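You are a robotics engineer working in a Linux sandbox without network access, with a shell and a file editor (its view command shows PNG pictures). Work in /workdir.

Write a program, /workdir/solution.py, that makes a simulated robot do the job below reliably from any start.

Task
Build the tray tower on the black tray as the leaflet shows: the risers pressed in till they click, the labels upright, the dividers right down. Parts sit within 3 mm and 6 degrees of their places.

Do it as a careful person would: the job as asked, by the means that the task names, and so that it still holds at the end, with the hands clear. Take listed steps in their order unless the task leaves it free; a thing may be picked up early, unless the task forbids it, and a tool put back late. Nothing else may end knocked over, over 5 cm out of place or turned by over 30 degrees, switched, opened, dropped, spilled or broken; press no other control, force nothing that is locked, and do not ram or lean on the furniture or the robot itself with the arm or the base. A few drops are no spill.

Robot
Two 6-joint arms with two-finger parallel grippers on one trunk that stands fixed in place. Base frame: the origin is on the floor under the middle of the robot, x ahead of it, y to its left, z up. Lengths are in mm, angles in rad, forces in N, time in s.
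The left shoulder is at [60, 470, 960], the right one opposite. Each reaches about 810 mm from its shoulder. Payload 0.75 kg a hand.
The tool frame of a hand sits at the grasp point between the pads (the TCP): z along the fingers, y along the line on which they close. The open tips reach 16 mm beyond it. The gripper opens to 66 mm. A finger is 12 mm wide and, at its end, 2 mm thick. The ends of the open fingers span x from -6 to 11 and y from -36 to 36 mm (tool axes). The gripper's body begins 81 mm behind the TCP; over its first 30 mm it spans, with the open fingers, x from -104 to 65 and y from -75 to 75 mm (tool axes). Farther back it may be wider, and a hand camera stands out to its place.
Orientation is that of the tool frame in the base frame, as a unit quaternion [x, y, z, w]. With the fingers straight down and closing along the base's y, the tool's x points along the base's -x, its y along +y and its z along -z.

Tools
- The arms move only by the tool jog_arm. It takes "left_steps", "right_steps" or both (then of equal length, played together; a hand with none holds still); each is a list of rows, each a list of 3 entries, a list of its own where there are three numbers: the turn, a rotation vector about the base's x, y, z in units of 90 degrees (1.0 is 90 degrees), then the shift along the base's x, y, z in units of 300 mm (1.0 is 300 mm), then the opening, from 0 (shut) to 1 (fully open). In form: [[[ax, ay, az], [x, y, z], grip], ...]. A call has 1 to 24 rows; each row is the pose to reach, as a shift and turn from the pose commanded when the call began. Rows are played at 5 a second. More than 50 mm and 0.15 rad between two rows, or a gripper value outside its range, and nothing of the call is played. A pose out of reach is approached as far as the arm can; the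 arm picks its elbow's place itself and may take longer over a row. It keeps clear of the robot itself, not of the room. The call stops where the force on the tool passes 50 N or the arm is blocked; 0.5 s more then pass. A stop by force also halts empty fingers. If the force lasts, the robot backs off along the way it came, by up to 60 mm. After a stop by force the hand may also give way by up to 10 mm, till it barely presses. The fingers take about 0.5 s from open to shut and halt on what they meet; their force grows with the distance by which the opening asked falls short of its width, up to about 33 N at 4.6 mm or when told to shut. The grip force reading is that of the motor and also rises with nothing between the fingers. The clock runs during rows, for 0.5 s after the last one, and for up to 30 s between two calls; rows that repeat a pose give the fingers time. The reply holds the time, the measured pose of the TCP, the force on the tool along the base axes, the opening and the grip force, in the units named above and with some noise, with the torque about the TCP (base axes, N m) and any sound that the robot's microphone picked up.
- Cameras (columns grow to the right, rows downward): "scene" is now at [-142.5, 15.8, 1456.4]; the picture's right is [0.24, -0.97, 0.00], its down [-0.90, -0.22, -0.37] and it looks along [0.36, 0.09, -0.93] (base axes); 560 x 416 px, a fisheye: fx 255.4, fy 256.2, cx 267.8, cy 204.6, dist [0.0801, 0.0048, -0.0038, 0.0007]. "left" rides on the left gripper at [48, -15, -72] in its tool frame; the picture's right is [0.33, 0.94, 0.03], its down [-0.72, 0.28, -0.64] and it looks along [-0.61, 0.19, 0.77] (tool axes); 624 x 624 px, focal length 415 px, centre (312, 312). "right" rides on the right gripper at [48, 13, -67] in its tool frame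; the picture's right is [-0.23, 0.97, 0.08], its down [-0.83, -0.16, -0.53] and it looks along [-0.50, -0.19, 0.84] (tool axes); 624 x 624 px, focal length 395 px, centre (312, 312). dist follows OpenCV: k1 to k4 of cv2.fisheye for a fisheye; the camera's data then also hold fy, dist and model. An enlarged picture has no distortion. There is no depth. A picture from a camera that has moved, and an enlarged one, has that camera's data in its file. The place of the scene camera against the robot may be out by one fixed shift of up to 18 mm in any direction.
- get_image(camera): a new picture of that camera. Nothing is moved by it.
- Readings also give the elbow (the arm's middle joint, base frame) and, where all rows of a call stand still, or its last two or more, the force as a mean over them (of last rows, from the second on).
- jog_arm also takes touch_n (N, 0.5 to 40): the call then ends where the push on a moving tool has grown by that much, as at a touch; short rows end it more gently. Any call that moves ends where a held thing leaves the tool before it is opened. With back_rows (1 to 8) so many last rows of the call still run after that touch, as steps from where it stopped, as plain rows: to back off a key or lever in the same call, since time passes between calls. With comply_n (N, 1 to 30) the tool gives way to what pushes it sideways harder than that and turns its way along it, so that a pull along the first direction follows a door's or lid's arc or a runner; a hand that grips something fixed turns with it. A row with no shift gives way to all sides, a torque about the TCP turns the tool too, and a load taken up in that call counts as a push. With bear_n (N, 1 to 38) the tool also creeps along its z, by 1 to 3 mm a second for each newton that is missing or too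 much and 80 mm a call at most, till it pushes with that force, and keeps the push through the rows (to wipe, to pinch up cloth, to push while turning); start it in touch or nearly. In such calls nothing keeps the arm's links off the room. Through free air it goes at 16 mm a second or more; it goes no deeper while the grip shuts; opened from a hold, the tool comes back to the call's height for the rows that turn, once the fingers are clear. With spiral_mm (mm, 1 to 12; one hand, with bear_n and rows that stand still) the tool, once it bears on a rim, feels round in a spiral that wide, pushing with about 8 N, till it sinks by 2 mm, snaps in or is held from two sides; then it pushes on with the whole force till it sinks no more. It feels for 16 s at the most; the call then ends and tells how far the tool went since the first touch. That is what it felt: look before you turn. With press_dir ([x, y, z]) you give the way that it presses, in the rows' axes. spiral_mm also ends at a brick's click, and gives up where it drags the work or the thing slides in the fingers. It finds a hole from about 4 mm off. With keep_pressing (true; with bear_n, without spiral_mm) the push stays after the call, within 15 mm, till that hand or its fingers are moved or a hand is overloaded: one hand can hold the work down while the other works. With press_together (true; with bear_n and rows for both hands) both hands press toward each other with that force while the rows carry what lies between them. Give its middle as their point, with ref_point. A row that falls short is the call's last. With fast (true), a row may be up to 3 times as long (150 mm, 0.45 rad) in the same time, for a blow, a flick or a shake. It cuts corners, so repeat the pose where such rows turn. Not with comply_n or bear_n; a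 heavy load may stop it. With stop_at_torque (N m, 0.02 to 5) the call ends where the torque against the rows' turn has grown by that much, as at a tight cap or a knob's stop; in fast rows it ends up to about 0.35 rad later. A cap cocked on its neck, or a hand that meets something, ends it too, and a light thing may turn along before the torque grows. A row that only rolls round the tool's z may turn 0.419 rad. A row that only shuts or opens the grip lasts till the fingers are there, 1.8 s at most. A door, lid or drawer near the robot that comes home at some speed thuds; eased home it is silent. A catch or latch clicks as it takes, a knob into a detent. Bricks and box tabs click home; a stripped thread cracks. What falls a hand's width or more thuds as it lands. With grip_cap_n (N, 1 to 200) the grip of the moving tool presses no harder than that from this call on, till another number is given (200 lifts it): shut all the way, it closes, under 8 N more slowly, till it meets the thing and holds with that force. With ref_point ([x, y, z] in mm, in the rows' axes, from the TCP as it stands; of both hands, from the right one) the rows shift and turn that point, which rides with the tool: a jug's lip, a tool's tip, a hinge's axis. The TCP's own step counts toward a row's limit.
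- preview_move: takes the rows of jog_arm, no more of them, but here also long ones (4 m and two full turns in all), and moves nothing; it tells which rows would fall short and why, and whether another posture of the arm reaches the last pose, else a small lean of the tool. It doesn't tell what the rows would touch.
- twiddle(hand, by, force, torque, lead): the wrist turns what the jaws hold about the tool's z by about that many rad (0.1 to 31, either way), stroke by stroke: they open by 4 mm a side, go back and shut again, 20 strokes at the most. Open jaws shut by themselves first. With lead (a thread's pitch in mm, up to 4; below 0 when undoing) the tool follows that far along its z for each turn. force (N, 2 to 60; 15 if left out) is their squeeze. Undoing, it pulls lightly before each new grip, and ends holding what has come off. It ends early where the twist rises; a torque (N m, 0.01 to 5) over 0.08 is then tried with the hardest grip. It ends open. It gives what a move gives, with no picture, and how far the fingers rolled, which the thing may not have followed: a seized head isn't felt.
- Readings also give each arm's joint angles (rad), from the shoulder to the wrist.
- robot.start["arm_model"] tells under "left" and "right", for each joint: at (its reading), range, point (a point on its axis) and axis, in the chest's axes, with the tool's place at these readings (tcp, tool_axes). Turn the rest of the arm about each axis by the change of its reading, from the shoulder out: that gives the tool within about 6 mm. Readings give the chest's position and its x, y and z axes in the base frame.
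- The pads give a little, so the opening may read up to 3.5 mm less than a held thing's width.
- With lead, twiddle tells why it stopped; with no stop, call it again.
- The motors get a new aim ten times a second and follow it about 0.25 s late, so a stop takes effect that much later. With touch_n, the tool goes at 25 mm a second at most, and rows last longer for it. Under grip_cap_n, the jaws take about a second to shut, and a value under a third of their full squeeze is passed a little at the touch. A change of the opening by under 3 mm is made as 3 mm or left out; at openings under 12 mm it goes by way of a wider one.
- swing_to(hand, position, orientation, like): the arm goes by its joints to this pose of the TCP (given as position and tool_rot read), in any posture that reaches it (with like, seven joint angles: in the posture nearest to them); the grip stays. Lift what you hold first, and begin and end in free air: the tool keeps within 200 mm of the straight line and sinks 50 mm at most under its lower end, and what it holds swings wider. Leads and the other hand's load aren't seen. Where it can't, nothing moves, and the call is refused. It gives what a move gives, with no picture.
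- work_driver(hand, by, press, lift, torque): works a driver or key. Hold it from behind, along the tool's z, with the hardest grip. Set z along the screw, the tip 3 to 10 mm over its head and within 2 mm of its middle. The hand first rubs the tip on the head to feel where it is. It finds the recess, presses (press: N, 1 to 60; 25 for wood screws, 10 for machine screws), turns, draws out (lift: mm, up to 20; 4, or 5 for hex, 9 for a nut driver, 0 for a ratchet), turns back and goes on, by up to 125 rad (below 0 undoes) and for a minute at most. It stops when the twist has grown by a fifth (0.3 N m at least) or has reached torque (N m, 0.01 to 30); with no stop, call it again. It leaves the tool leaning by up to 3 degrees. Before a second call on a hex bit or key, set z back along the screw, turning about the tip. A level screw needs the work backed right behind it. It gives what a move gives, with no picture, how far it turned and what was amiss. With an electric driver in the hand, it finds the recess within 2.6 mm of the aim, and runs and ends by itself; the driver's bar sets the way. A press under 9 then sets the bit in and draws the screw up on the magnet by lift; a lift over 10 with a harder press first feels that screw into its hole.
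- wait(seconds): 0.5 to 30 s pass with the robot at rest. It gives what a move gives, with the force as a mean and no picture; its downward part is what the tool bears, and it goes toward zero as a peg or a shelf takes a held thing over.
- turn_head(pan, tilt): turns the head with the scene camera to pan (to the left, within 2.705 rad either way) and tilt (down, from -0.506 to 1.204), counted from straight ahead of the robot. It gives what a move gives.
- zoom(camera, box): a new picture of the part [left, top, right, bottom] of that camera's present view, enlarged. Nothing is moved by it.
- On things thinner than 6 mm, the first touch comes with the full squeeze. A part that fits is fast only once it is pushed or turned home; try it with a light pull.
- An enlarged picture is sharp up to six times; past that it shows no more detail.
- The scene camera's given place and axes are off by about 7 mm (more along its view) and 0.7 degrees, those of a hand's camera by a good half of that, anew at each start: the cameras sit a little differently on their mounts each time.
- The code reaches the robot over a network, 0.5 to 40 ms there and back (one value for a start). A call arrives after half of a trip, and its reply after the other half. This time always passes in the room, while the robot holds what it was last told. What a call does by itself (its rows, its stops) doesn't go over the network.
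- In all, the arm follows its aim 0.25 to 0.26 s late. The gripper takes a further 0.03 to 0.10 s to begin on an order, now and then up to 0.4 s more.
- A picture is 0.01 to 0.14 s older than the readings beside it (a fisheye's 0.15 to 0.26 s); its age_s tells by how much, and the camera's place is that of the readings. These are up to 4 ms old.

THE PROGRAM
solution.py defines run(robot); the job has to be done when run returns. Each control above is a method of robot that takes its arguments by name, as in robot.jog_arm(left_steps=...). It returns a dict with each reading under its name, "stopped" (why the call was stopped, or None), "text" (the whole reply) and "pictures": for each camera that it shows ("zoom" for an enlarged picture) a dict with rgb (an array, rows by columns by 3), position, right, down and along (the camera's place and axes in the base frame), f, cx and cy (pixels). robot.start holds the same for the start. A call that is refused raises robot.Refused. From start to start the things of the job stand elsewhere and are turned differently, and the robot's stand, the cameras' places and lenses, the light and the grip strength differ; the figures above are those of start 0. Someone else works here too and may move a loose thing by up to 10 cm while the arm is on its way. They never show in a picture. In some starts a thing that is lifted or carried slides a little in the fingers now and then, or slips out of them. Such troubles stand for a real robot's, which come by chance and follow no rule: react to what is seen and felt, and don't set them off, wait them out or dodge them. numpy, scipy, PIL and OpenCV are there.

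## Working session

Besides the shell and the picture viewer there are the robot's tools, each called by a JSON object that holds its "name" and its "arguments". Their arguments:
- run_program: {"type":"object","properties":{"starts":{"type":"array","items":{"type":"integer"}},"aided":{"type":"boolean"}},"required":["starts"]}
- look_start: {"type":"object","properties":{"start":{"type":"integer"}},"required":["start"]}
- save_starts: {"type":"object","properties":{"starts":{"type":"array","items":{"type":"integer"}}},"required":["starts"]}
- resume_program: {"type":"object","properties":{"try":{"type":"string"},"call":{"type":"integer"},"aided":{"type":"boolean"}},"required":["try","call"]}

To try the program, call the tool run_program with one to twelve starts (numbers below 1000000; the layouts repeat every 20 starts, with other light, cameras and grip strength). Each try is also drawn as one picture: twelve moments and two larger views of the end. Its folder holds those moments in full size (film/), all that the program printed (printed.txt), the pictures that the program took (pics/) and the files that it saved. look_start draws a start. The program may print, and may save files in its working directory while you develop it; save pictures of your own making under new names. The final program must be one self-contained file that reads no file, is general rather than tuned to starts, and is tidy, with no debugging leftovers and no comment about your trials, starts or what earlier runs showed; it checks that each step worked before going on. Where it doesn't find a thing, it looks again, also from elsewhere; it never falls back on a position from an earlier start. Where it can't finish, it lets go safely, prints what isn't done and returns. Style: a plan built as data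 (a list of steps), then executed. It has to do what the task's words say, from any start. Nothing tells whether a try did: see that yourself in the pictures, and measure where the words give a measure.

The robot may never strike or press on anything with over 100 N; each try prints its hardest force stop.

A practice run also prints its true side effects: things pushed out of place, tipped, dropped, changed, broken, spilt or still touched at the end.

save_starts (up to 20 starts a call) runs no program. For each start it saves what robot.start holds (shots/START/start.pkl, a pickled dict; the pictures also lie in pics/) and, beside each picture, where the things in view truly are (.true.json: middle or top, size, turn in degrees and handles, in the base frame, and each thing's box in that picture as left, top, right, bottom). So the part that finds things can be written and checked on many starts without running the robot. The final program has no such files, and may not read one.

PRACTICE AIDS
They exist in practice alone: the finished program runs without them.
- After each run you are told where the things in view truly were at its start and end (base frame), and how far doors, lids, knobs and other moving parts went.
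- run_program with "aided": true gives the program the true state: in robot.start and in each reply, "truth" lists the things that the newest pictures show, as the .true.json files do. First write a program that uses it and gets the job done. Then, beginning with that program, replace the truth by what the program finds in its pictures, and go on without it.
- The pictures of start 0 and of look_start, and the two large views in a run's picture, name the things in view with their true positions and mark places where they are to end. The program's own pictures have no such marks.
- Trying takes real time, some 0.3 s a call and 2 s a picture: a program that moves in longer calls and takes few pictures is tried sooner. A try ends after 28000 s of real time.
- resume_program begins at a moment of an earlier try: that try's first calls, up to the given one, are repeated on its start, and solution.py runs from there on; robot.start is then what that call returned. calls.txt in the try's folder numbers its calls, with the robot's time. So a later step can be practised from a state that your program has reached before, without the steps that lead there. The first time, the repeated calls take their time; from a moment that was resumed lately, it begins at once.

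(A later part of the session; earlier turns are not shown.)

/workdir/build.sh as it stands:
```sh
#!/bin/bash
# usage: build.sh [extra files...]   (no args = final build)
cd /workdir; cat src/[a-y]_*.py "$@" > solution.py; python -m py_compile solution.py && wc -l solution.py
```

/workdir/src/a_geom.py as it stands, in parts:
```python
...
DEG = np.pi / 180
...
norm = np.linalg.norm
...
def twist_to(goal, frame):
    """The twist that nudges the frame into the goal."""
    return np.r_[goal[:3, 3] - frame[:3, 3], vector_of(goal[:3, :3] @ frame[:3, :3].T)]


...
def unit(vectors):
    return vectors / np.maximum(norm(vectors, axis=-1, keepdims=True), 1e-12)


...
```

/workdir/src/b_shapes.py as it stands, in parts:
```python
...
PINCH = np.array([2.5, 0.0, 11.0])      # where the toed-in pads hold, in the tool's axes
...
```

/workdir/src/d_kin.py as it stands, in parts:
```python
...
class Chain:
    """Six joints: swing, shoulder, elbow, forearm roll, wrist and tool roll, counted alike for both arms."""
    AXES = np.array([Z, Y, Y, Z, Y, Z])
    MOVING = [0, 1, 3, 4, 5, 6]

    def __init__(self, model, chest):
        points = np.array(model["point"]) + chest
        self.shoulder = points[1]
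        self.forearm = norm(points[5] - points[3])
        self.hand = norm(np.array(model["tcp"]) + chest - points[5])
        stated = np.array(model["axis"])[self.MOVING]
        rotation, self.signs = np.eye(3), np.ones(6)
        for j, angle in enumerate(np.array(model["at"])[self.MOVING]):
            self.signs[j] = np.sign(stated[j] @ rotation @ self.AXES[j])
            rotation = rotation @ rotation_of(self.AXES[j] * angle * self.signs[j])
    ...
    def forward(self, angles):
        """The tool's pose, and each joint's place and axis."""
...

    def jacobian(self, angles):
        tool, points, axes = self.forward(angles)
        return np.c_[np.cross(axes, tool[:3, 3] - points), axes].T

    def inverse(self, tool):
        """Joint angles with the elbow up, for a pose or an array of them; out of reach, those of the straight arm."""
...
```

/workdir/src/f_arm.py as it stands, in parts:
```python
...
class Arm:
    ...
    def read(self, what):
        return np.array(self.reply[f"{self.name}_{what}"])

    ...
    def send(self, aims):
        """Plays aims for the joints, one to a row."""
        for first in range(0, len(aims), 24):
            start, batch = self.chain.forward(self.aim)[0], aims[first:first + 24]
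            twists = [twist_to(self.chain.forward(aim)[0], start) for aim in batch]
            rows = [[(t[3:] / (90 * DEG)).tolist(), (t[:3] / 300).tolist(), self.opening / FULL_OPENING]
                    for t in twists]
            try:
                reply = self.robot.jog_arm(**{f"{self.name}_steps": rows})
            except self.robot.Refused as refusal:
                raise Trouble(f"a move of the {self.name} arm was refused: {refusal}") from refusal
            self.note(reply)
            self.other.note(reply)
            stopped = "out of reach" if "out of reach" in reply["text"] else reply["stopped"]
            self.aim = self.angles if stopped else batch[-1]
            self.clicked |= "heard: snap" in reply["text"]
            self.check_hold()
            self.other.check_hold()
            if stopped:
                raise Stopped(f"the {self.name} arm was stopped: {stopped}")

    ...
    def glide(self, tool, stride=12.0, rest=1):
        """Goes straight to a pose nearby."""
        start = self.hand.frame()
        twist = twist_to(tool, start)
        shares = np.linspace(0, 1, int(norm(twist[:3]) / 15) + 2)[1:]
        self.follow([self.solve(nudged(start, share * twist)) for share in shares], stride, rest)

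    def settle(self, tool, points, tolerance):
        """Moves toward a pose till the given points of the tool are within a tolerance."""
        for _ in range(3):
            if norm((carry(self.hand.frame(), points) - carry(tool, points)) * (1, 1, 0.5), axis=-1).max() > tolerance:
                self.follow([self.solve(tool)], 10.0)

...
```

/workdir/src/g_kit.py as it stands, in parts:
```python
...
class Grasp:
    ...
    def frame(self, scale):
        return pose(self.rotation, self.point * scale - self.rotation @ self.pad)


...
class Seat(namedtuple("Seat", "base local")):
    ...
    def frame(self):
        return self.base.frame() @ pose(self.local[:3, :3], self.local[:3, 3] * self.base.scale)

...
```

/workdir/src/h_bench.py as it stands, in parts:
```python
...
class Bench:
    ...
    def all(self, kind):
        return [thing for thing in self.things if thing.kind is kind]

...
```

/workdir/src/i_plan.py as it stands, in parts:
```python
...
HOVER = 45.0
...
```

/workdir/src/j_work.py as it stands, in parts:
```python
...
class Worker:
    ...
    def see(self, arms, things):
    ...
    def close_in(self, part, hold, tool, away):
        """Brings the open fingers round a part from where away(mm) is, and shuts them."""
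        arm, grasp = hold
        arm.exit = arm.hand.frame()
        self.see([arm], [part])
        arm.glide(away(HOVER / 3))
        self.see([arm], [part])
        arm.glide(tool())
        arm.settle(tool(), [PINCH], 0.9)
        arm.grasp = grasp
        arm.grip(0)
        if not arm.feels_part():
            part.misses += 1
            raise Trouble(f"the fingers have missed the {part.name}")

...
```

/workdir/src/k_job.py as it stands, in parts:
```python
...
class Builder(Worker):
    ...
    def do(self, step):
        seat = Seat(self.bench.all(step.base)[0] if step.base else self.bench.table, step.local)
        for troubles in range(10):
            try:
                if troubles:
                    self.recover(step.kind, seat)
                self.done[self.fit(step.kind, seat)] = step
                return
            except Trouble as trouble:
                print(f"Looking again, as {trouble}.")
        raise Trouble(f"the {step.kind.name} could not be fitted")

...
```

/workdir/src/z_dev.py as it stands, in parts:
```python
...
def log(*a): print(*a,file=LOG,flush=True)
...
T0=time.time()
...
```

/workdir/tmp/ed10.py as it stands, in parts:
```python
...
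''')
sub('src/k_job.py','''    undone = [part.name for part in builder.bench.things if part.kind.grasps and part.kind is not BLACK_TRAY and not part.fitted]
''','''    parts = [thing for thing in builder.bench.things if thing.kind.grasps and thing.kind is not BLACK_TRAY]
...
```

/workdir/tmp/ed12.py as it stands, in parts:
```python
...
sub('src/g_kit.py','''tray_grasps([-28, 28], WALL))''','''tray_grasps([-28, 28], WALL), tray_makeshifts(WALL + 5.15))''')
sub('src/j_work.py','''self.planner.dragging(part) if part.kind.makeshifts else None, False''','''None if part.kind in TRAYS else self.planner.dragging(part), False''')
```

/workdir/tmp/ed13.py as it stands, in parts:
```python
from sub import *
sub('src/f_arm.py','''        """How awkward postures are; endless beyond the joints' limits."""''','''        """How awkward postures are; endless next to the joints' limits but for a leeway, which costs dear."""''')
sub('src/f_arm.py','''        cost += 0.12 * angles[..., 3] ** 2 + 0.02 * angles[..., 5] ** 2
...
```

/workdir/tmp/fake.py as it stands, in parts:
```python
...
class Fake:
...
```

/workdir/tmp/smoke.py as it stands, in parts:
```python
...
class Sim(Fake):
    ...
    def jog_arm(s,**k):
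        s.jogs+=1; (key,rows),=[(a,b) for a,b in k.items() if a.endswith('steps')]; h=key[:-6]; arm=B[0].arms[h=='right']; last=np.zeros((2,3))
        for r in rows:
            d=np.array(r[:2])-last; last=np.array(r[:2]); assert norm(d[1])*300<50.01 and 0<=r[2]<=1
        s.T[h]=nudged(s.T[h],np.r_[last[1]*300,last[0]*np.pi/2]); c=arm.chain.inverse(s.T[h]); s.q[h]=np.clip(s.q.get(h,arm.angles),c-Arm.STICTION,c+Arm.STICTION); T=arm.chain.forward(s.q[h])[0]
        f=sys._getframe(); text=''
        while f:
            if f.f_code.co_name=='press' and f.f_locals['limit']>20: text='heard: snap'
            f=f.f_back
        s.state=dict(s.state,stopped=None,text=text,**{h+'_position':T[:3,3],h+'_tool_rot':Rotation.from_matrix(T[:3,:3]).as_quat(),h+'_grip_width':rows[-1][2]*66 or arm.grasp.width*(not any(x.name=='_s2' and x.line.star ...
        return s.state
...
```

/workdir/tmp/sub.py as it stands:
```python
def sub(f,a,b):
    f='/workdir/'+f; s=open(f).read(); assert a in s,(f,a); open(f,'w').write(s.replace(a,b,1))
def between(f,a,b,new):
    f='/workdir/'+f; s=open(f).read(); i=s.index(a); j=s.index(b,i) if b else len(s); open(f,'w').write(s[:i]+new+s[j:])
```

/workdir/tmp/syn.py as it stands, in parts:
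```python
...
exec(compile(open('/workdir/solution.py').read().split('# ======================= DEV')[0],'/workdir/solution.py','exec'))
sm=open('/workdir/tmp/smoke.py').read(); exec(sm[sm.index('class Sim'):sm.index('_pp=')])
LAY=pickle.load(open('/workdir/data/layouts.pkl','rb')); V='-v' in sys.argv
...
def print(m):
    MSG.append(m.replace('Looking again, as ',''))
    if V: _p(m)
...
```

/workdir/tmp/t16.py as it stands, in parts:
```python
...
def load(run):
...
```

```bash
cd /workdir/tmp; export OMP_NUM_THREADS=1 OPENBLAS_NUM_THREADS=1; cat > t49.py <<'EOF'
from bld import *
np.set_printoptions(precision=1,suppress=True,linewidth=200)
B=Builder(Fake(1)); C={a.name:a.chain for a in B.arms}; R=[]
for f in sorted(glob.glob(f'/workdir/runs/{sys.argv[1]}_*/moves.pkl')):
    for m in pickle.load(open(f,'rb')):
        c=C[m['h']]; T0,T1=c.forward(m['q0'])[0],c.forward(m['q1'])[0]
        if m['rows']<9 or norm(T1[:3,3]-T0[:3,3])<120: continue
        e=twist_to(T1,c.forward(m['a1']-np.sign(m['q1']-m['q0'])*Arm.STICTION)[0]); rad=unit((T1[:3,3]-c.shoulder)*(1,1,0))
        r0,r1=[norm((T[:3,3]-c.shoulder)[:2]) for T in(T0,T1)]
        R.append([r0,r1,e[:3]@rad,e[:3]@np.cross(Z,rad),e[2],norm(e[3:])/DEG,m['q1'][0]-m['q0'][0],m['rows'],int(f.split('start')[1][:3]),m['n']])
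R=np.array(R); print(len(R))
for lo,hi in((0,330),(330,500),(500,600),(600,900)):
  for l0,h0 in((0,330),(330,550),(550,900)):
    s=R[(R[:,1]>lo)&(R[:,1]<hi)&(R[:,0]>l0)&(R[:,0]<h0)]
    if len(s): print('from',l0,'to',lo,len(s),'mean',s[:,2:6].mean(0),'sd',s[:,2:6].std(0),'min',s[:,2:5].min(0),'max',s[:,2:6].max(0))
print(R[np.argsort(-norm(R[:,2:5],axis=1))[:8]])
EOF
python t49.py '02[345]'
```

```text
1293
from 0 to 0 44 mean [-3.  -0.4 -1.4  0.8] sd [2.  1.7 2.5 0.3] min [-7.7 -3.5 -6.2] max [1.9 3.8 2.7 1.8]
from 330 to 0 139 mean [-1.9  0.1  8.6  1.4] sd [1.5 2.6 2.8 0.5] min [-5.7 -5.3 -1.5] max [ 2.   6.8 15.1  2.8]
from 550 to 0 157 mean [-1.8 -0.1 15.   1.8] sd [1.5 2.8 3.3 0.5] min [-5.6 -5.2  7.6] max [ 1.6  7.1 26.4  3.3]
from 0 to 330 90 mean [-2.9  0.2 -6.6  1.1] sd [2.5 1.6 3.  0.5] min [ -7.5  -5.  -19.3] max [ 5.1  4.5 -0.9  3.1]
from 330 to 330 99 mean [-0.7  0.   3.3  1.4] sd [3.  1.7 6.7 0.8] min [ -9.5  -4.  -17.5] max [ 7.6  5.  19.9  3.4]
from 550 to 330 92 mean [-2.2 -0.8 10.6  1.7] sd [1.9 1.7 5.2 0.9] min [-7.5 -5.6  1.3] max [ 3.   2.6 24.3  3.8]
from 0 to 500 123 mean [ -2.1   0.1 -10.    1.7] sd [2.9 1.9 2.9 0.7] min [ -9.2  -5.2 -21.3] max [ 5.7  4.7 -3.   4. ]
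from 330 to 500 184 mean [ 0.7 -0.3 -1.3  1.7] sd [2.7 1.9 6.4 0.9] min [ -6.8  -5.9 -20.3] max [ 6.7  3.8 22.   5.1]
from 550 to 500 102 mean [-1.4 -0.3  6.3  1.7] sd [2.9 1.6 6.  1.1] min [-9.1 -3.7 -6.4] max [ 6.1  4.6 26.3  4.7]
from 0 to 600 40 mean [ -2.6  -0.  -12.4   1.6] sd [2.4 2.4 2.1 0.5] min [ -7.5  -5.7 -14.9] max [ 4.   5.8 -2.9  3.1]
from 330 to 600 95 mean [ 1.  -0.1 -5.8  1.9] sd [2.6 1.8 7.5 0.9] min [ -5.4  -6.  -24.5] max [ 8.7  5.1 18.9  4.4]
from 550 to 600 128 mean [0.2 0.  4.  1.5] sd [3.  2.  8.8 0.8] min [ -6.8  -5.9 -21.3] max [ 6.9  4.6 28.9  5.1]
[[745.5 612.3  -2.5   3.6  28.9   2.    0.8  20.  306.  404. ]
 [751.4 658.3  -2.5   4.   27.7   2.    0.2  14.  304.  531. ]
 [611.  575.6   5.1  -2.5  26.3   2.2   0.6  28.  319.  969. ]
 [748.6 284.3  -1.6  -2.6  26.4   2.    2.1  45.  302.  157. ]
 [753.2 285.7  -0.2   1.4  25.4   2.    2.1  48.  311.  445. ]
 [506.4 654.8   6.6  -0.  -23.9   2.7   0.8  33.  330.  737. ]
 [408.1 673.    3.1  -2.2 -24.5   4.4  -1.3  43.  316.  510. ]
 [655.3 607.8   4.3   1.2  24.2   1.9  -0.5  30.  326.  711. ]]
```

```bash
cd /workdir/tmp; export OMP_NUM_THREADS=1 OPENBLAS_NUM_THREADS=1; cat > t50.py <<'EOF'
from bld import *
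np.set_printoptions(precision=2,suppress=True,linewidth=200)
B=Builder(Fake(1)); C={a.name:a.chain for a in B.arms}; A=[];E=[];S=[];H=[]
FE=[(1,0),(1,1),(1,2),(2,1),(2,2),(3,2),(4,2),(3,3),(4,3),(5,3)]
def feat(c,q):
    T,P,ax=c.forward(q); J=c.jacobian(q); V=[P[2]-P[1],P[4]-P[2],T[:3,3]-P[4],100*T[:3,0]]
    return T,np.array([J[:,j]*-np.cross(ax[j],V[k])[2]*1e-6 for j,k in FE]).T
for f in sorted(glob.glob(f'/workdir/runs/{sys.argv[1]}_*/moves.pkl')):
    for m in pickle.load(open(f,'rb')):
        c=C[m['h']]
        if m['rows']<9: continue
        (T0,F0),(T1,F1)=feat(c,m['q0']),feat(c,m['q1'])
        if norm(T1[:3,3]-T0[:3,3])<120: continue
        F0[3:]=T1[:3,:3]@T0[:3,:3].T@F0[3:]
        E.append(twist_to(T1,c.forward(m['a1']-np.sign(m['q1']-m['q0'])*Arm.STICTION)[0])); A.append(F1-F0); S.append(int(f.split('start')[1][:3])); H.append(m['h'])
W=np.array([1,1,.5,150,150,150]); A=np.array(A)*W[:,None];E=np.array(E)*W; S=np.array(S); H=np.array(H)
def fit(sel,cols):
    a=A[sel][:,:,cols].reshape(-1,len(cols)); e=E[sel].ravel(); w=np.ones(len(e))
    for _ in range(8): x=np.linalg.lstsq(a*w[:,None],e*w,rcond=None)[0]; w=1/np.sqrt(1+((e-a@x)/2)**2)
    r=(e-a@x).reshape(-1,6)/W/(1,1,1,DEG,DEG,DEG); print(x.round(),'rms',r.std(0),'z',np.percentile(r[:,2],[0,1,99,100]).round())
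print('raw',(E/W/(1,1,1,DEG,DEG,DEG)).std(0))
fit(S>0,list(range(10))); fit(S>0,list(range(7)))
for h in('left','right'): fit(H==h,list(range(7)))
for s in np.unique(S)[::4]: fit(S==s,list(range(7)))
EOF
python t50.py '02[345]'
```

```text
raw [2.67 2.45 9.69 1.2  1.1  0.49]
[ 69.  22.  19.  18. -11.  37.  29.  12.   1. -41.] rms [1.67 1.91 4.92 0.39 0.44 0.29] z [-20. -12.  23.  28.]
[ 69.  23.  18.  18. -11.  37.  31.] rms [1.67 1.91 4.92 0.39 0.44 0.28] z [-20. -12.  23.  28.]
[ 70.  22.  20.  17. -21.  33.  37.] rms [1.62 1.9  4.79 0.39 0.41 0.29] z [-20. -10.  23.  28.]
[69. 23. 18. 20. -2. 38. 26.] rms [1.72 1.78 5.03 0.39 0.48 0.28] z [-15. -12.  20.  25.]
[71. 26.  9. 16.  9. 60.  2.] rms [1.75 2.2  6.19 0.42 0.41 0.21] z [-20. -14.  22.  24.]
[71. 22.  5. 13. 19. 33. 15.] rms [1.72 1.62 5.51 0.39 0.49 0.27] z [-4. -4. 22. 22.]
[65. 26. 12. 14.  2. 33. 32.] rms [1.3  1.62 5.88 0.5  0.5  0.25] z [-2. -2. 24. 25.]
[66. 23. 21. 16.  1. 32. 24.] rms [1.68 1.99 5.59 0.35 0.43 0.34] z [-9. -7. 21. 24.]
[ 76.  23.  32.  12. -36.  27.  51.] rms [1.56 1.93 5.44 0.33 0.5  0.32] z [-14.  -9.  20.  23.]
[80. 15. 15. 22. -3. 29. 25.] rms [1.24 1.62 3.16 0.4  0.31 0.26] z [-12. -11.   8.  10.]
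```

```bash
cd /workdir/tmp; export OMP_NUM_THREADS=1 OPENBLAS_NUM_THREADS=1; cat > ed14.py <<'EOF'
from sub import *
sub('src/d_kin.py','''    MOVING = [0, 1, 3, 4, 5, 6]
''','''    MOVING = [0, 1, 3, 4, 5, 6]
    # How far each joint gives for each mm of lever that the upper arm, the forearm and the hand have on it.
    SAG = np.array([(0, 0, 0), (69, 23, 18), (0, 18, 0), (0, 0, 35), (0, 0, 27), (0, 0, 0)]) / 1e6
''')
sub('src/d_kin.py','''    def jacobian(self, angles):''','''    def braced(self, angles):
        """The pose to command so that the arm sags into these angles under its own weight."""
        tool, points, axes = self.forward(angles)
        levers = np.diff([*points[1:4], tool[:3, 3]], axis=0)
        return self.forward(angles + np.cross(axes, self.SAG @ levers)[:, 2])[0]

    def jacobian(self, angles):''')
sub('src/f_arm.py','''            start, batch = self.chain.forward(self.aim)[0], aims[first:first + 24]
            twists = [twist_to(self.chain.forward(aim)[0], start) for aim in batch]''','''            start, batch = self.chain.braced(self.aim), aims[first:first + 24]
            twists = [twist_to(self.chain.braced(aim), start) for aim in batch]''')
sub('src/j_work.py','''        arm.exit = arm.hand.frame()
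        self.see([arm], [part])
        arm.glide(away(HOVER / 3))''','''        arm.exit = arm.hand.frame()
        self.see([arm], [part])
        arm.settle(away(HOVER), [PINCH], 3.0)
        arm.glide(away(HOVER / 3))''')
sub('src/k_job.py','''                if troubles:
''','''                if troubles or not all(part.parent for part in self.bench.all(step.kind)):
''')
sub('tmp/smoke.py','c=arm.chain.inverse(s.T[h]);','c=arm.chain.inverse(s.T[h]); c=2*c-arm.chain.inverse(arm.chain.braced(c));')
EOF
python ed14.py; cd ..; python - <<'EOF'
import re,glob
for f in sorted(glob.glob('runs/02[345]_*/log.txt')):
    t=open(f).read(); o=[]
    for b in t.split('\n= ')[1:]:
        if 'label' in b.split('\n')[0]:
            m=re.findall(r'misfit \[(.*?)\] rise (\S+) lean (\S+)',b); o.append(' '.join(f"{x[1]}/{x[2]}" for x in m))
    print(f[14:17],' | '.join(o),end=' ;; ')
EOF
echo; grep -A22 "L019" runs/025_start326/log.txt | cut -c1-90 | grep -v '^ *$'
```

```text
300 7.4/6.0 0.6/0.9 | 6.4/5.1 0.7/0.6 ;; 301 8.3/6.8 0.3/2.0 | 10.2/6.2 0.9/0.4 ;; 302 6.2/5.5 1.0/0.7 0.8/1.0 | 7.5/5.9 0.8/1.2 ;; 303 7.0/5.8 0.5/2.0 | 7.0/5.2 0.6/0.3 ;; 304 7.8/5.8 0.5/0.3 | 7.9/6.6 0.9/2.0 ;; 305 6.5/6.2 0.7/2.3 | 6.2/4.9 0.5/0.4 ;; 306 7.9/5.8 0.4/1.8 | 6.9/5.8 0.5/0.1 ;; 307 7.1/6.3 0.7/1.8 | 8.4/5.9 0.9/0.8 ;; 308 9.7/6.4 0.7/1.9 | 6.6/5.1 0.6/0.7 ;; 309 5.9/4.9 0.7/1.6 | 6.7/6.3 0.7/2.1 ;; 310 7.5/5.9 0.6/1.8 | 9.3/5.9 0.4/3.1 ;; 311 8.1/5.7 0.5/1.9 | 8.6/6.7 0.8/0.6 ;; 312 9.9/6.7 0.8/2.6 | 8.6/5.5 1.3/0.2 0.7/0.1 ;; 313 5.2/4.4 0.4/0.3 | 8.4/5.2 0.4/0.6 ;; 314 7.4/5.9 0.4/1.8 | 8.4/7.2 0.3/0.4 ;; 315 5.3/5.1 0.2/1.6 | 11.2/4.8 0.6/2.5 ;; 316 6.3/5.8 0.7/5.0 | 8.3/6.5 0.6/0.1 ;; 317 7.8/7.2 0.9/0.9 | 8.1/6.3 0.6/1.1 ;; 318 1.4/10.5 0.8/0.4 | 7.0/5.5 0.8/1.2 ;; 319 6.6/5.6 0.3/2.2 |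 7.4/6.1 2.2/1.4 0.3/0.7 ;; 323 3.6/6.7 0.8/1.5 | 6.5/5.2 0.6/0.3 ;; 326 8.1/6.2 9.7/8.5 0.6/0.5 | 7.1/6.2 1.4/0.7 1.4/1.2 ;; 327 6.9/4.5 0.8/1.2 | 8.3/5.9 0.9/1.8 ;; 330 13.4/1.2 17.2/4.1 16.0/3.3 5.3/5.6 0.7/1.2 | 7.4/5.2 0.6/2.5 ;; 
   L019 94 |x|=2.1 gre:428/0.89 bla:1741/0.82   0.3s
    bear 98 0N off [-0.4 -1.6 15.7] F [-3.6 11.9  0.9] 
    bear 99 0N off [-0.4 -3.3 13.3] F [-0.1 -3.1  2.5] 
    bear 100 1N off [ 0.3 -1.7  9.3] F [ 1.9 -2.8  2.6] 
    bear 101 1N off [ 0.2 -0.3  5. ] F [-1.6  5.   2.1] 
    bear 102 1N off [-0.7  2.1 -0.4] F [  5.2 -15.   -3.5] 
   L020 104 |x|=4.5 gre:393/0.85 bla:1408/0.83   0.3s
    misfit [0.2 0.3 4.8] rise 8.1 lean 6.2
    bear 105 0N off [1.  0.  2.9] F [-3.8 14.3  2. ] 
    bear 106 1N off [ 1.2 -1.1  1.1] F [-5.1 15.1  2.9] 
    bear 107 2N off [ 1.5 -1.4  0.9] F [  4.7 -11.5   9.9] 
    bear 108 4N off [ 1.4 -1.3  0.9] F [ 1.8 -3.   6.5] 
    bear 109 5N off [ 1.3 -1.3  0.9] F [ 2.8 -2.4  7.6] 
> 110 209.8 r225 let_go left green label
    grip 16.0 w 16.0 0.1
   L021 114 |x|=2.6 gre:587/0.46 bla:2490/0.74 WIDE FAILED 0.8s
PRINT 114 Looking again, as the green label is not where it was thought to be.
> 114 213.3 r229 recover green label
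    find green label True [248. -60. 770.] lean 0 1.5s
    find riser False [705. 303. 786.] lean 3 0.2s
```

```bash
cd /workdir; export OMP_NUM_THREADS=1 OPENBLAS_NUM_THREADS=1; ./build.sh src/z_dev.py; cp -r src bak/src_026; cd tmp; ( (python smoke.py 0 2>&1 | tail -2; python syn.py 400 404 -p) & (python smoke.py 6 2>&1 | tail -2;  python syn.py 404 408 -p); wait)
```

```text
2482 solution.py
The tower is built.
calls 338 real 37
404 lay 16 [489. -92.] -3 moved 0 ho 2 36s OK
The tower is built.
calls 409 real 98
405 lay 6 [421.  22.] 9 moved 0 ho 0 24s OK
400 lay 14 [533. 103.] -1 moved 0 ho 4 50s OK
406 lay 1 [564. 109.] 6 moved 0 ho 5 51s OK
407 lay 3 [435. 105.] -11 moved 0 ho 1 29s OK
401 lay 12 [528.  61.] 6 moved 0 ho 5 38s OK
402 lay 13 [ 604. -110.] 19 moved 78 ho 5 50s OK
403 lay 3 [452.  99.] -14 moved 0 ho 1 28s OK
```

{"name": "run_program", "arguments": {"starts": [339,340,344,346,347,352,356,359]}}

```text
start 339: the program ran to its end; ended at 1246 s after 1066 calls; force stops 0; side effects: none; picture: runs/026_start339/film.png
truly, at the start (base frame, mm): memo tray middle [575.0, -43.0, 776.0], turned -79.0 degrees; memo tray middle [530.0, 178.0, 776.0], turned -73.0 degrees; pen tray middle [557.0, -277.0, 772.0], turned -74.0 degrees; label plate middle [324.0, 329.0, 776.0], turned -95.0 degrees; label plate middle [362.0, 325.0, 776.0], turned -95.0 degrees; long divider middle [691.0, -407.0, 776.0], turned 177.0 degrees; short divider middle [689.0, -431.0, 776.0], turned 177.0 degrees; short divider middle [688.0, -454.0, 776.0], turned 177.0 degrees; short divider middle [687.0, -477.0, 776.0], turned 177.0 degrees; tray riser middle [439.0, 375.0, 801.0], turned 170.0 degrees; tray riser middle [478.0, 378.0, 801.0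], turned -155.0 degrees; tray riser middle [516.0, 382.0, 801.0], turned 158.0 degrees; tray riser middle [555.0, 385.0, 801.0], turned 50.0 degrees; tray riser middle [416.0, 346.0, 801.0], turned 105.0 degrees; tray riser middle [481.0, 342.0, 801.0], turned -73.0 degrees; tray riser middle [520.0, 345.0, 801.0], turned 88.0 degrees
truly, at the end (base frame, mm): memo tray middle [540.0, -41.0, 776.0], turned -62.0 degrees; memo tray middle [541.0, -41.0, 860.0], turned -62.0 degrees; pen tray middle [544.0, -40.0, 940.0], turned -62.0 degrees; label plate middle [441.0, -95.0, 774.0], turned 118.0 degrees; label plate middle [441.0, -95.0, 858.0], turned 119.0 degrees; long divider middle [544.0, -40.0, 942.0], turned -152.0 degrees; short divider middle [592.0, -15.0, 942.0], turned -62.0 degrees; short divider middle [544.0, -41.0, 942.0], turned -61.0 degrees; short divider middle [496.0, -67.0, 942.0], turned -61.0 degrees; tray riser middle [514.0, -160.0, 898.0], turned 20.0 degrees; tray riser middle [427.0, 2.0, 898.0], turned -142.0 degrees; tray riser middle [514.0, -160.0, 815.0], turned 110.0 degrees; tray riser middle [573.0, 81.0, 815.0], turned -44.0 degrees; round stamp middle [242.0, 756.0, 788.0], turned -49.0 degrees; oblong stamp middle [218.0, 645.0, 788.0], turned -41.0 degrees; oblong stamp middle [303.0, 772.0, 788.0], turned -127.0 degrees
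Looking again, as the pen tray is not where it was thought to be.
The tower is built.
calls 1066 real 1737

start 340: the program ran to its end; ended at 1088 s after 943 calls; force stops 0; side effects: none; picture: runs/026_start340/film.png
truly, at the start (base frame, mm): memo tray middle [629.0, 70.0, 768.0], turned -89.0 degrees; memo tray middle [592.0, 342.0, 768.0], turned -90.0 degrees; pen tray middle [535.0, -149.0, 764.0], turned -90.0 degrees; label plate middle [432.0, 482.0, 768.0], turned 71.0 degrees; label plate middle [467.0, 470.0, 768.0], turned 71.0 degrees; long divider middle [630.0, -301.0, 768.0], turned -1.0 degrees; short divider middle [630.0, -323.0, 768.0], turned -1.0 degrees; short divider middle [629.0, -345.0, 768.0], turned -1.0 degrees; short divider middle [629.0, -368.0, 768.0], turned -1.0 degrees; tray riser middle [558.0, 509.0, 791.0], turned 109.0 degrees; tray riser middle [593.0, 521.0, 791.0], turned 109.0 degrees; tray riser middle [628.0, 533.0, 791.0], turned 109.0 degrees; tray riser middle [663.0, 546.0, 791.0], turned 34.0 degrees; tray riser middle [570.0, 476.0, 791.0], turned 109.0 degrees; tray riser middle [605.0, 488.0, 791.0], turned -22.0 degrees; tray riser middle [640.0, 500.0, 791.0], turned -98.0 degrees
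truly, at the end (base frame, mm): memo tray middle [552.0, 116.0, 768.0], turned -83.0 degrees; memo tray middle [552.0, 116.0, 848.0], turned -83.0 degrees; pen tray middle [556.0, 115.0, 924.0], turned -83.0 degrees; label plate middle [444.0, 102.0, 766.0], turned -83.0 degrees; label plate middle [445.0, 102.0, 846.0], turned -83.0 degrees; long divider middle [556.0, 115.0, 925.0], turned -173.0 degrees; short divider middle [607.0, 122.0, 925.0], turned 98.0 degrees; short divider middle [556.0, 115.0, 925.0], turned 97.0 degrees; short divider middle [505.0, 108.0, 925.0], turned 97.0 degrees; tray riser middle [466.0, 193.0, 884.0], turned 73.0 degrees; tray riser middle [645.0, 39.0, 884.0], turned 149.0 degrees; tray riser middle [622.0, 213.0, 884.0], turned 11.0 degrees; tray riser middle [466.0, 193.0, 804.0], turned 66.0 degrees; tray riser middle [489.0, 19.0, 884.0], turned -44.0 degrees; tray riser middle [488.0, 20.0, 804.0], turned -149.0 degrees; round stamp middle [424.0, 738.0, 780.0], turned -107.0 degrees
The tower is built.
calls 943 real 1557

start 344: the program ran to its end; ended at 1058 s after 871 calls; force stops 0; side effects: none; picture: runs/026_start344/film.png
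truly, at the start (base frame, mm): memo tray middle [485.0, -164.0, 772.0], turned -103.0 degrees; memo tray middle [526.0, 77.0, 772.0], turned -104.0 degrees; pen tray middle [436.0, -397.0, 768.0], turned -103.0 degrees; label plate middle [486.0, 263.0, 772.0], turned 72.0 degrees; label plate middle [445.0, 276.0, 772.0], turned 72.0 degrees; long divider middle [396.0, -586.0, 772.0], turned -12.0 degrees; short divider middle [401.0, -561.0, 772.0], turned -12.0 degrees; short divider middle [406.0, -536.0, 772.0], turned -12.0 degrees; short divider middle [390.0, -611.0, 772.0], turned -12.0 degrees; tray riser middle [582.0, 308.0, 800.0], turned 173.0 degrees; tray riser middle [620.0, 288.0, 800.0], turned -160.0 degrees; tray riser middle [657.0, 268.0, 800.0], turned 3.0 degrees; tray riser middle [563.0, 272.0, 800.0], turned 62.0 degrees; tray riser middle [600.0, 252.0, 800.0], turned 124.0 degrees; tray riser middle [638.0, 232.0, 800.0], turned -83.0 degrees; tray riser middle [676.0, 212.0, 800.0], turned 85.0 degrees
truly, at the end (base frame, mm): memo tray middle [487.0, -160.0, 772.0], turned -102.0 degrees; memo tray middle [487.0, -160.0, 864.0], turned -102.0 degrees; pen tray middle [490.0, -161.0, 953.0], turned -102.0 degrees; label plate middle [366.0, -133.0, 770.0], turned -102.0 degrees; label plate middle [365.0, -133.0, 862.0], turned -102.0 degrees; long divider middle [490.0, -161.0, 955.0], turned 168.0 degrees; short divider middle [432.0, -148.0, 955.0], turned 78.0 degrees; short divider middle [490.0, -161.0, 955.0], turned -103.0 degrees; short divider middle [549.0, -174.0, 955.0], turned -102.0 degrees; tray riser middle [602.0, -81.0, 815.0], turned 72.0 degrees; tray riser middle [424.0, -43.0, 907.0], turned 3.0 degrees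; tray riser middle [558.0, -280.0, 907.0], turned 5.0 degrees; tray riser middle [602.0, -82.0, 907.0], turned -161.0 degrees; tray riser middle [380.0, -240.0, 907.0], turned 22.0 degrees; divider holder middle [398.0, -574.0, 759.0], turned -102.0 degrees
The tower is built.
calls 871 real 1427

start 346: the program ran to its end; ended at 766 s after 725 calls; force stops 0; side effects: none; picture: runs/026_start346/film.png
truly, at the start (base frame, mm): memo tray middle [373.0, -68.0, 767.0], turned -94.0 degrees; memo tray middle [370.0, -311.0, 767.0], turned 78.0 degrees; pen tray middle [464.0, 160.0, 763.0], turned 73.0 degrees; label plate middle [375.0, 368.0, 767.0], turned 58.0 degrees; label plate middle [341.0, 390.0, 767.0], turned 58.0 degrees; long divider middle [387.0, -467.0, 767.0], turned -15.0 degrees; short divider middle [381.0, -490.0, 767.0], turned -15.0 degrees; short divider middle [375.0, -514.0, 767.0], turned -15.0 degrees; short divider middle [369.0, -537.0, 767.0], turned -15.0 degrees; tray riser middle [561.0, 374.0, 793.0], turned -116.0 degrees; tray riser middle [625.0, 365.0, 793.0], turned 70.0 degrees; tray riser middle [665.0, 359.0, 793.0], turned -166.0 degrees; tray riser middle [705.0, 353.0, 793.0], turned -104.0 degrees; tray riser middle [579.0, 333.0, 793.0], turned -165.0 degrees; tray riser middle [619.0, 327.0, 793.0], turned 81.0 degrees; tray riser middle [659.0, 321.0, 793.0], turned 108.0 degrees
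truly, at the end (base frame, mm): memo tray middle [374.0, -67.0, 767.0], turned -95.0 degrees; memo tray middle [373.0, -67.0, 854.0], turned -95.0 degrees; pen tray middle [377.0, -67.0, 937.0], turned 85.0 degrees; label plate middle [256.0, -57.0, 765.0], turned -95.0 degrees; label plate middle [256.0, -57.0, 852.0], turned 85.0 degrees; long divider middle [377.0, -67.0, 939.0], turned -5.0 degrees; short divider middle [433.0, -72.0, 939.0], turned -95.0 degrees; short divider middle [377.0, -67.0, 939.0], turned 85.0 degrees; short divider middle [320.0, -63.0, 939.0], turned 85.0 degrees; tray riser middle [454.0, -170.0, 894.0], turned -156.0 degrees; tray riser middle [471.0, 21.0, 894.0], turned 74.0 degrees; oblong stamp middle [342.0, 656.0, 778.0], turned -51.0 degrees; round stamp middle [367.0, 765.0, 778.0], turned -63.0 degrees; round stamp middle [390.0, 613.0, 778.0], turned -94.0 degrees; oblong stamp middle [339.0, 550.0, 778.0], turned -134.0 degrees; round stamp middle [476.0, 684.0, 778.0], turned -69.0 degrees
The tower is built.
calls 725 real 1226

start 347: the program ran to its end; ended at 1219 s after 982 calls; force stops 0; side effects: none; picture: runs/026_start347/film.png
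truly, at the start (base frame, mm): memo tray middle [533.0, -168.0, 772.0], turned -102.0 degrees; memo tray middle [468.0, -386.0, 772.0], turned 82.0 degrees; pen tray middle [545.0, 107.0, 768.0], turned 71.0 degrees; label plate middle [482.0, 308.0, 772.0], turned 100.0 degrees; label plate middle [521.0, 314.0, 772.0], turned 100.0 degrees; long divider middle [547.0, -542.0, 772.0], turned -15.0 degrees; short divider middle [540.0, -565.0, 772.0], turned -15.0 degrees; short divider middle [534.0, -588.0, 772.0], turned -15.0 degrees; short divider middle [528.0, -611.0, 772.0], turned -15.0 degrees; tray riser middle [597.0, 291.0, 797.0], turned -13.0 degrees; tray riser middle [636.0, 298.0, 797.0], turned -49.0 degrees; tray riser middle [675.0, 304.0, 797.0], turned -151.0 degrees; tray riser middle [603.0, 254.0, 797.0], turned 14.0 degrees; tray riser middle [642.0, 260.0, 797.0], turned -103.0 degrees; oblong stamp middle [493.0, 595.0, 783.0], turned -50.0 degrees; round stamp middle [559.0, 700.0, 783.0], turned -39.0 degrees
truly, at the end (base frame, mm): memo tray middle [533.0, -165.0, 772.0], turned -102.0 degrees; memo tray middle [533.0, -165.0, 857.0], turned -102.0 degrees; pen tray middle [536.0, -166.0, 939.0], turned 77.0 degrees; label plate middle [420.0, -139.0, 770.0], turned -102.0 degrees; label plate middle [420.0, -140.0, 855.0], turned -102.0 degrees; long divider middle [536.0, -166.0, 941.0], turned -13.0 degrees; short divider middle [536.0, -165.0, 941.0], turned 77.0 degrees; short divider middle [482.0, -153.0, 941.0], turned 77.0 degrees; short divider middle [590.0, -178.0, 941.0], turned -103.0 degrees; tray riser middle [598.0, -276.0, 896.0], turned -122.0 degrees; tray riser middle [639.0, -92.0, 896.0], turned 97.0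 degrees; tray riser middle [639.0, -92.0, 811.0], turned 140.0 degrees; tray riser middle [474.0, -56.0, 896.0], turned -4.0 degrees; oblong stamp middle [493.0, 595.0, 783.0], turned -50.0 degrees
The tower is built.
calls 982 real 1633

start 352: the program ran to its end; ended at 1020 s after 895 calls; force stops 0; side effects: none; picture: runs/026_start352/film.png
truly, at the start (base frame, mm): memo tray middle [492.0, -5.0, 761.0], turned -91.0 degrees; memo tray middle [470.0, 246.0, 761.0], turned -78.0 degrees; pen tray middle [471.0, -260.0, 757.0], turned -99.0 degrees; label plate middle [396.0, 437.0, 761.0], turned -100.0 degrees; label plate middle [437.0, 430.0, 761.0], turned 80.0 degrees; long divider middle [517.0, -450.0, 761.0], turned 176.0 degrees; short divider middle [519.0, -425.0, 761.0], turned 176.0 degrees; short divider middle [516.0, -474.0, 761.0], turned -4.0 degrees; short divider middle [514.0, -499.0, 761.0], turned -4.0 degrees; tray riser middle [577.0, 439.0, 788.0], turned 37.0 degrees; tray riser middle [618.0, 440.0, 788.0], turned 61.0 degrees; tray riser middle [659.0, 440.0, 788.0], turned -140.0 degrees; tray riser middle [699.0, 462.0, 787.0], turned 130.0 degrees; tray riser middle [577.0, 400.0, 788.0], turned 107.0 degrees; tray riser middle [618.0, 401.0, 788.0], turned 91.0 degrees; tray riser middle [659.0, 401.0, 788.0], turned 91.0 degrees
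truly, at the end (base frame, mm): memo tray middle [491.0, -3.0, 761.0], turned -91.0 degrees; memo tray middle [491.0, -3.0, 850.0], turned -91.0 degrees; pen tray middle [494.0, -4.0, 934.0], turned -91.0 degrees; label plate middle [371.0, -1.0, 759.0], turned 89.0 degrees; label plate middle [371.0, -1.0, 848.0], turned -91.0 degrees; long divider middle [494.0, -4.0, 936.0], turned 179.0 degrees; short divider middle [552.0, -5.0, 936.0], turned -91.0 degrees; short divider middle [437.0, -2.0, 936.0], turned -91.0 degrees; short divider middle [495.0, -3.0, 936.0], turned -91.0 degrees; tray riser middle [409.0, 96.0, 802.0], turned -11.0 degrees; tray riser middle [409.0, 96.0, 891.0], turned 12.0 degrees; tray riser middle [405.0, -98.0, 802.0], turned 150.0 degrees; tray riser middle [580.0, -102.0, 891.0], turned -28.0 degrees; tray riser middle [405.0, -99.0, 891.0], turned -14.0 degrees; tray riser middle [584.0, 92.0, 891.0], turned 91.0 degrees; oblong stamp middle [392.0, 737.0, 772.0], turned -61.0 degrees
The tower is built.
calls 895 real 1484

start 356: the program ran to its end; ended at 865 s after 789 calls; force stops 0; side effects: none; picture: runs/026_start356/film.png
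truly, at the start (base frame, mm): memo tray middle [486.0, -11.0, 775.0], turned -80.0 degrees; memo tray middle [442.0, 226.0, 775.0], turned -85.0 degrees; pen tray middle [552.0, -231.0, 771.0], turned -80.0 degrees; label plate middle [336.0, 450.0, 775.0], turned 137.0 degrees; label plate middle [311.0, 422.0, 775.0], turned 137.0 degrees; long divider middle [665.0, -353.0, 775.0], turned 28.0 degrees; short divider middle [675.0, -372.0, 775.0], turned 28.0 degrees; short divider middle [686.0, -392.0, 775.0], turned 28.0 degrees; short divider middle [696.0, -412.0, 775.0], turned 28.0 degrees; tray riser middle [469.0, 460.0, 799.0], turned 61.0 degrees; tray riser middle [496.0, 485.0, 799.0], turned 125.0 degrees; tray riser middle [524.0, 511.0, 799.0], turned 132.0 degrees; tray riser middle [552.0, 536.0, 799.0], turned 132.0 degrees; tray riser middle [493.0, 434.0, 799.0], turned 164.0 degrees; tray riser middle [520.0, 459.0, 799.0], turned -74.0 degrees; tray riser middle [548.0, 484.0, 799.0], turned 132.0 degrees
truly, at the end (base frame, mm): memo tray middle [481.0, -14.0, 775.0], turned -82.0 degrees; memo tray middle [481.0, -15.0, 855.0], turned -82.0 degrees; pen tray middle [483.0, -15.0, 932.0], turned -82.0 degrees; label plate middle [373.0, -30.0, 773.0], turned -82.0 degrees; label plate middle [372.0, -30.0, 854.0], turned -82.0 degrees; long divider middle [483.0, -15.0, 934.0], turned 8.0 degrees; short divider middle [432.0, -22.0, 934.0], turned 98.0 degrees; short divider middle [535.0, -8.0, 934.0], turned 98.0 degrees; short divider middle [483.0, -15.0, 934.0], turned 98.0 degrees; tray riser middle [392.0, 62.0, 892.0], turned 7.0 degrees; tray riser middle [550.0, 85.0, 812.0], turned 94.0 degrees; tray riser middle [575.0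, -90.0, 892.0], turned 38.0 degrees; tray riser middle [550.0, 85.0, 892.0], turned -66.0 degrees; tray riser middle [393.0, 62.0, 812.0], turned 80.0 degrees; round stamp middle [240.0, 662.0, 787.0], turned -85.0 degrees; oblong stamp middle [293.0, 696.0, 787.0], turned -81.0 degrees
The tower is built.
calls 789 real 1300

start 359: the program ran to its end; ended at 1290 s after 981 calls; force stops 0; side effects: none; picture: runs/026_start359/film.png
truly, at the start (base frame, mm): memo tray middle [575.0, -43.0, 776.0], turned -79.0 degrees; memo tray middle [530.0, 178.0, 776.0], turned -73.0 degrees; pen tray middle [557.0, -278.0, 772.0], turned -74.0 degrees; label plate middle [324.0, 329.0, 776.0], turned -95.0 degrees; label plate middle [362.0, 325.0, 776.0], turned -95.0 degrees; long divider middle [691.0, -408.0, 776.0], turned 177.0 degrees; short divider middle [689.0, -431.0, 776.0], turned 177.0 degrees; short divider middle [688.0, -454.0, 776.0], turned 177.0 degrees; short divider middle [687.0, -478.0, 776.0], turned 177.0 degrees; tray riser middle [439.0, 375.0, 801.0], turned 170.0 degrees; tray riser middle [478.0, 378.0, 801.0], turned -155.0 degrees; tray riser middle [517.0, 382.0, 801.0], turned 158.0 degrees; tray riser middle [555.0, 385.0, 801.0], turned 50.0 degrees; tray riser middle [415.0, 345.0, 800.0], turned 105.0 degrees; tray riser middle [481.0, 341.0, 801.0], turned -73.0 degrees; tray riser middle [520.0, 345.0, 801.0], turned 88.0 degrees
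truly, at the end (base frame, mm): memo tray middle [543.0, -38.0, 776.0], turned -58.0 degrees; memo tray middle [543.0, -38.0, 860.0], turned -58.0 degrees; pen tray middle [546.0, -36.0, 940.0], turned -58.0 degrees; label plate middle [447.0, -97.0, 774.0], turned 122.0 degrees; label plate middle [447.0, -97.0, 858.0], turned 122.0 degrees; long divider middle [546.0, -36.0, 942.0], turned -148.0 degrees; short divider middle [592.0, -7.0, 942.0], turned -58.0 degrees; short divider middle [546.0, -36.0, 942.0], turned -58.0 degrees; short divider middle [500.0, -65.0, 942.0], turned -58.0 degrees; tray riser middle [524.0, -158.0, 898.0], turned 37.0 degrees; tray riser middle [427.0, -2.0, 898.0], turned -155.0 degrees; tray riser middle [524.0, -158.0, 815.0], turned 99.0 degrees; round stamp middle [242.0, 755.0, 788.0], turned -49.0 degrees; oblong stamp middle [219.0, 645.0, 788.0], turned -41.0 degrees; oblong stamp middle [303.0, 772.0, 788.0], turned -127.0 degrees; round stamp middle [279.0, 614.0, 788.0], turned -50.0 degrees
The tower is built.
calls 981 real 1818
```

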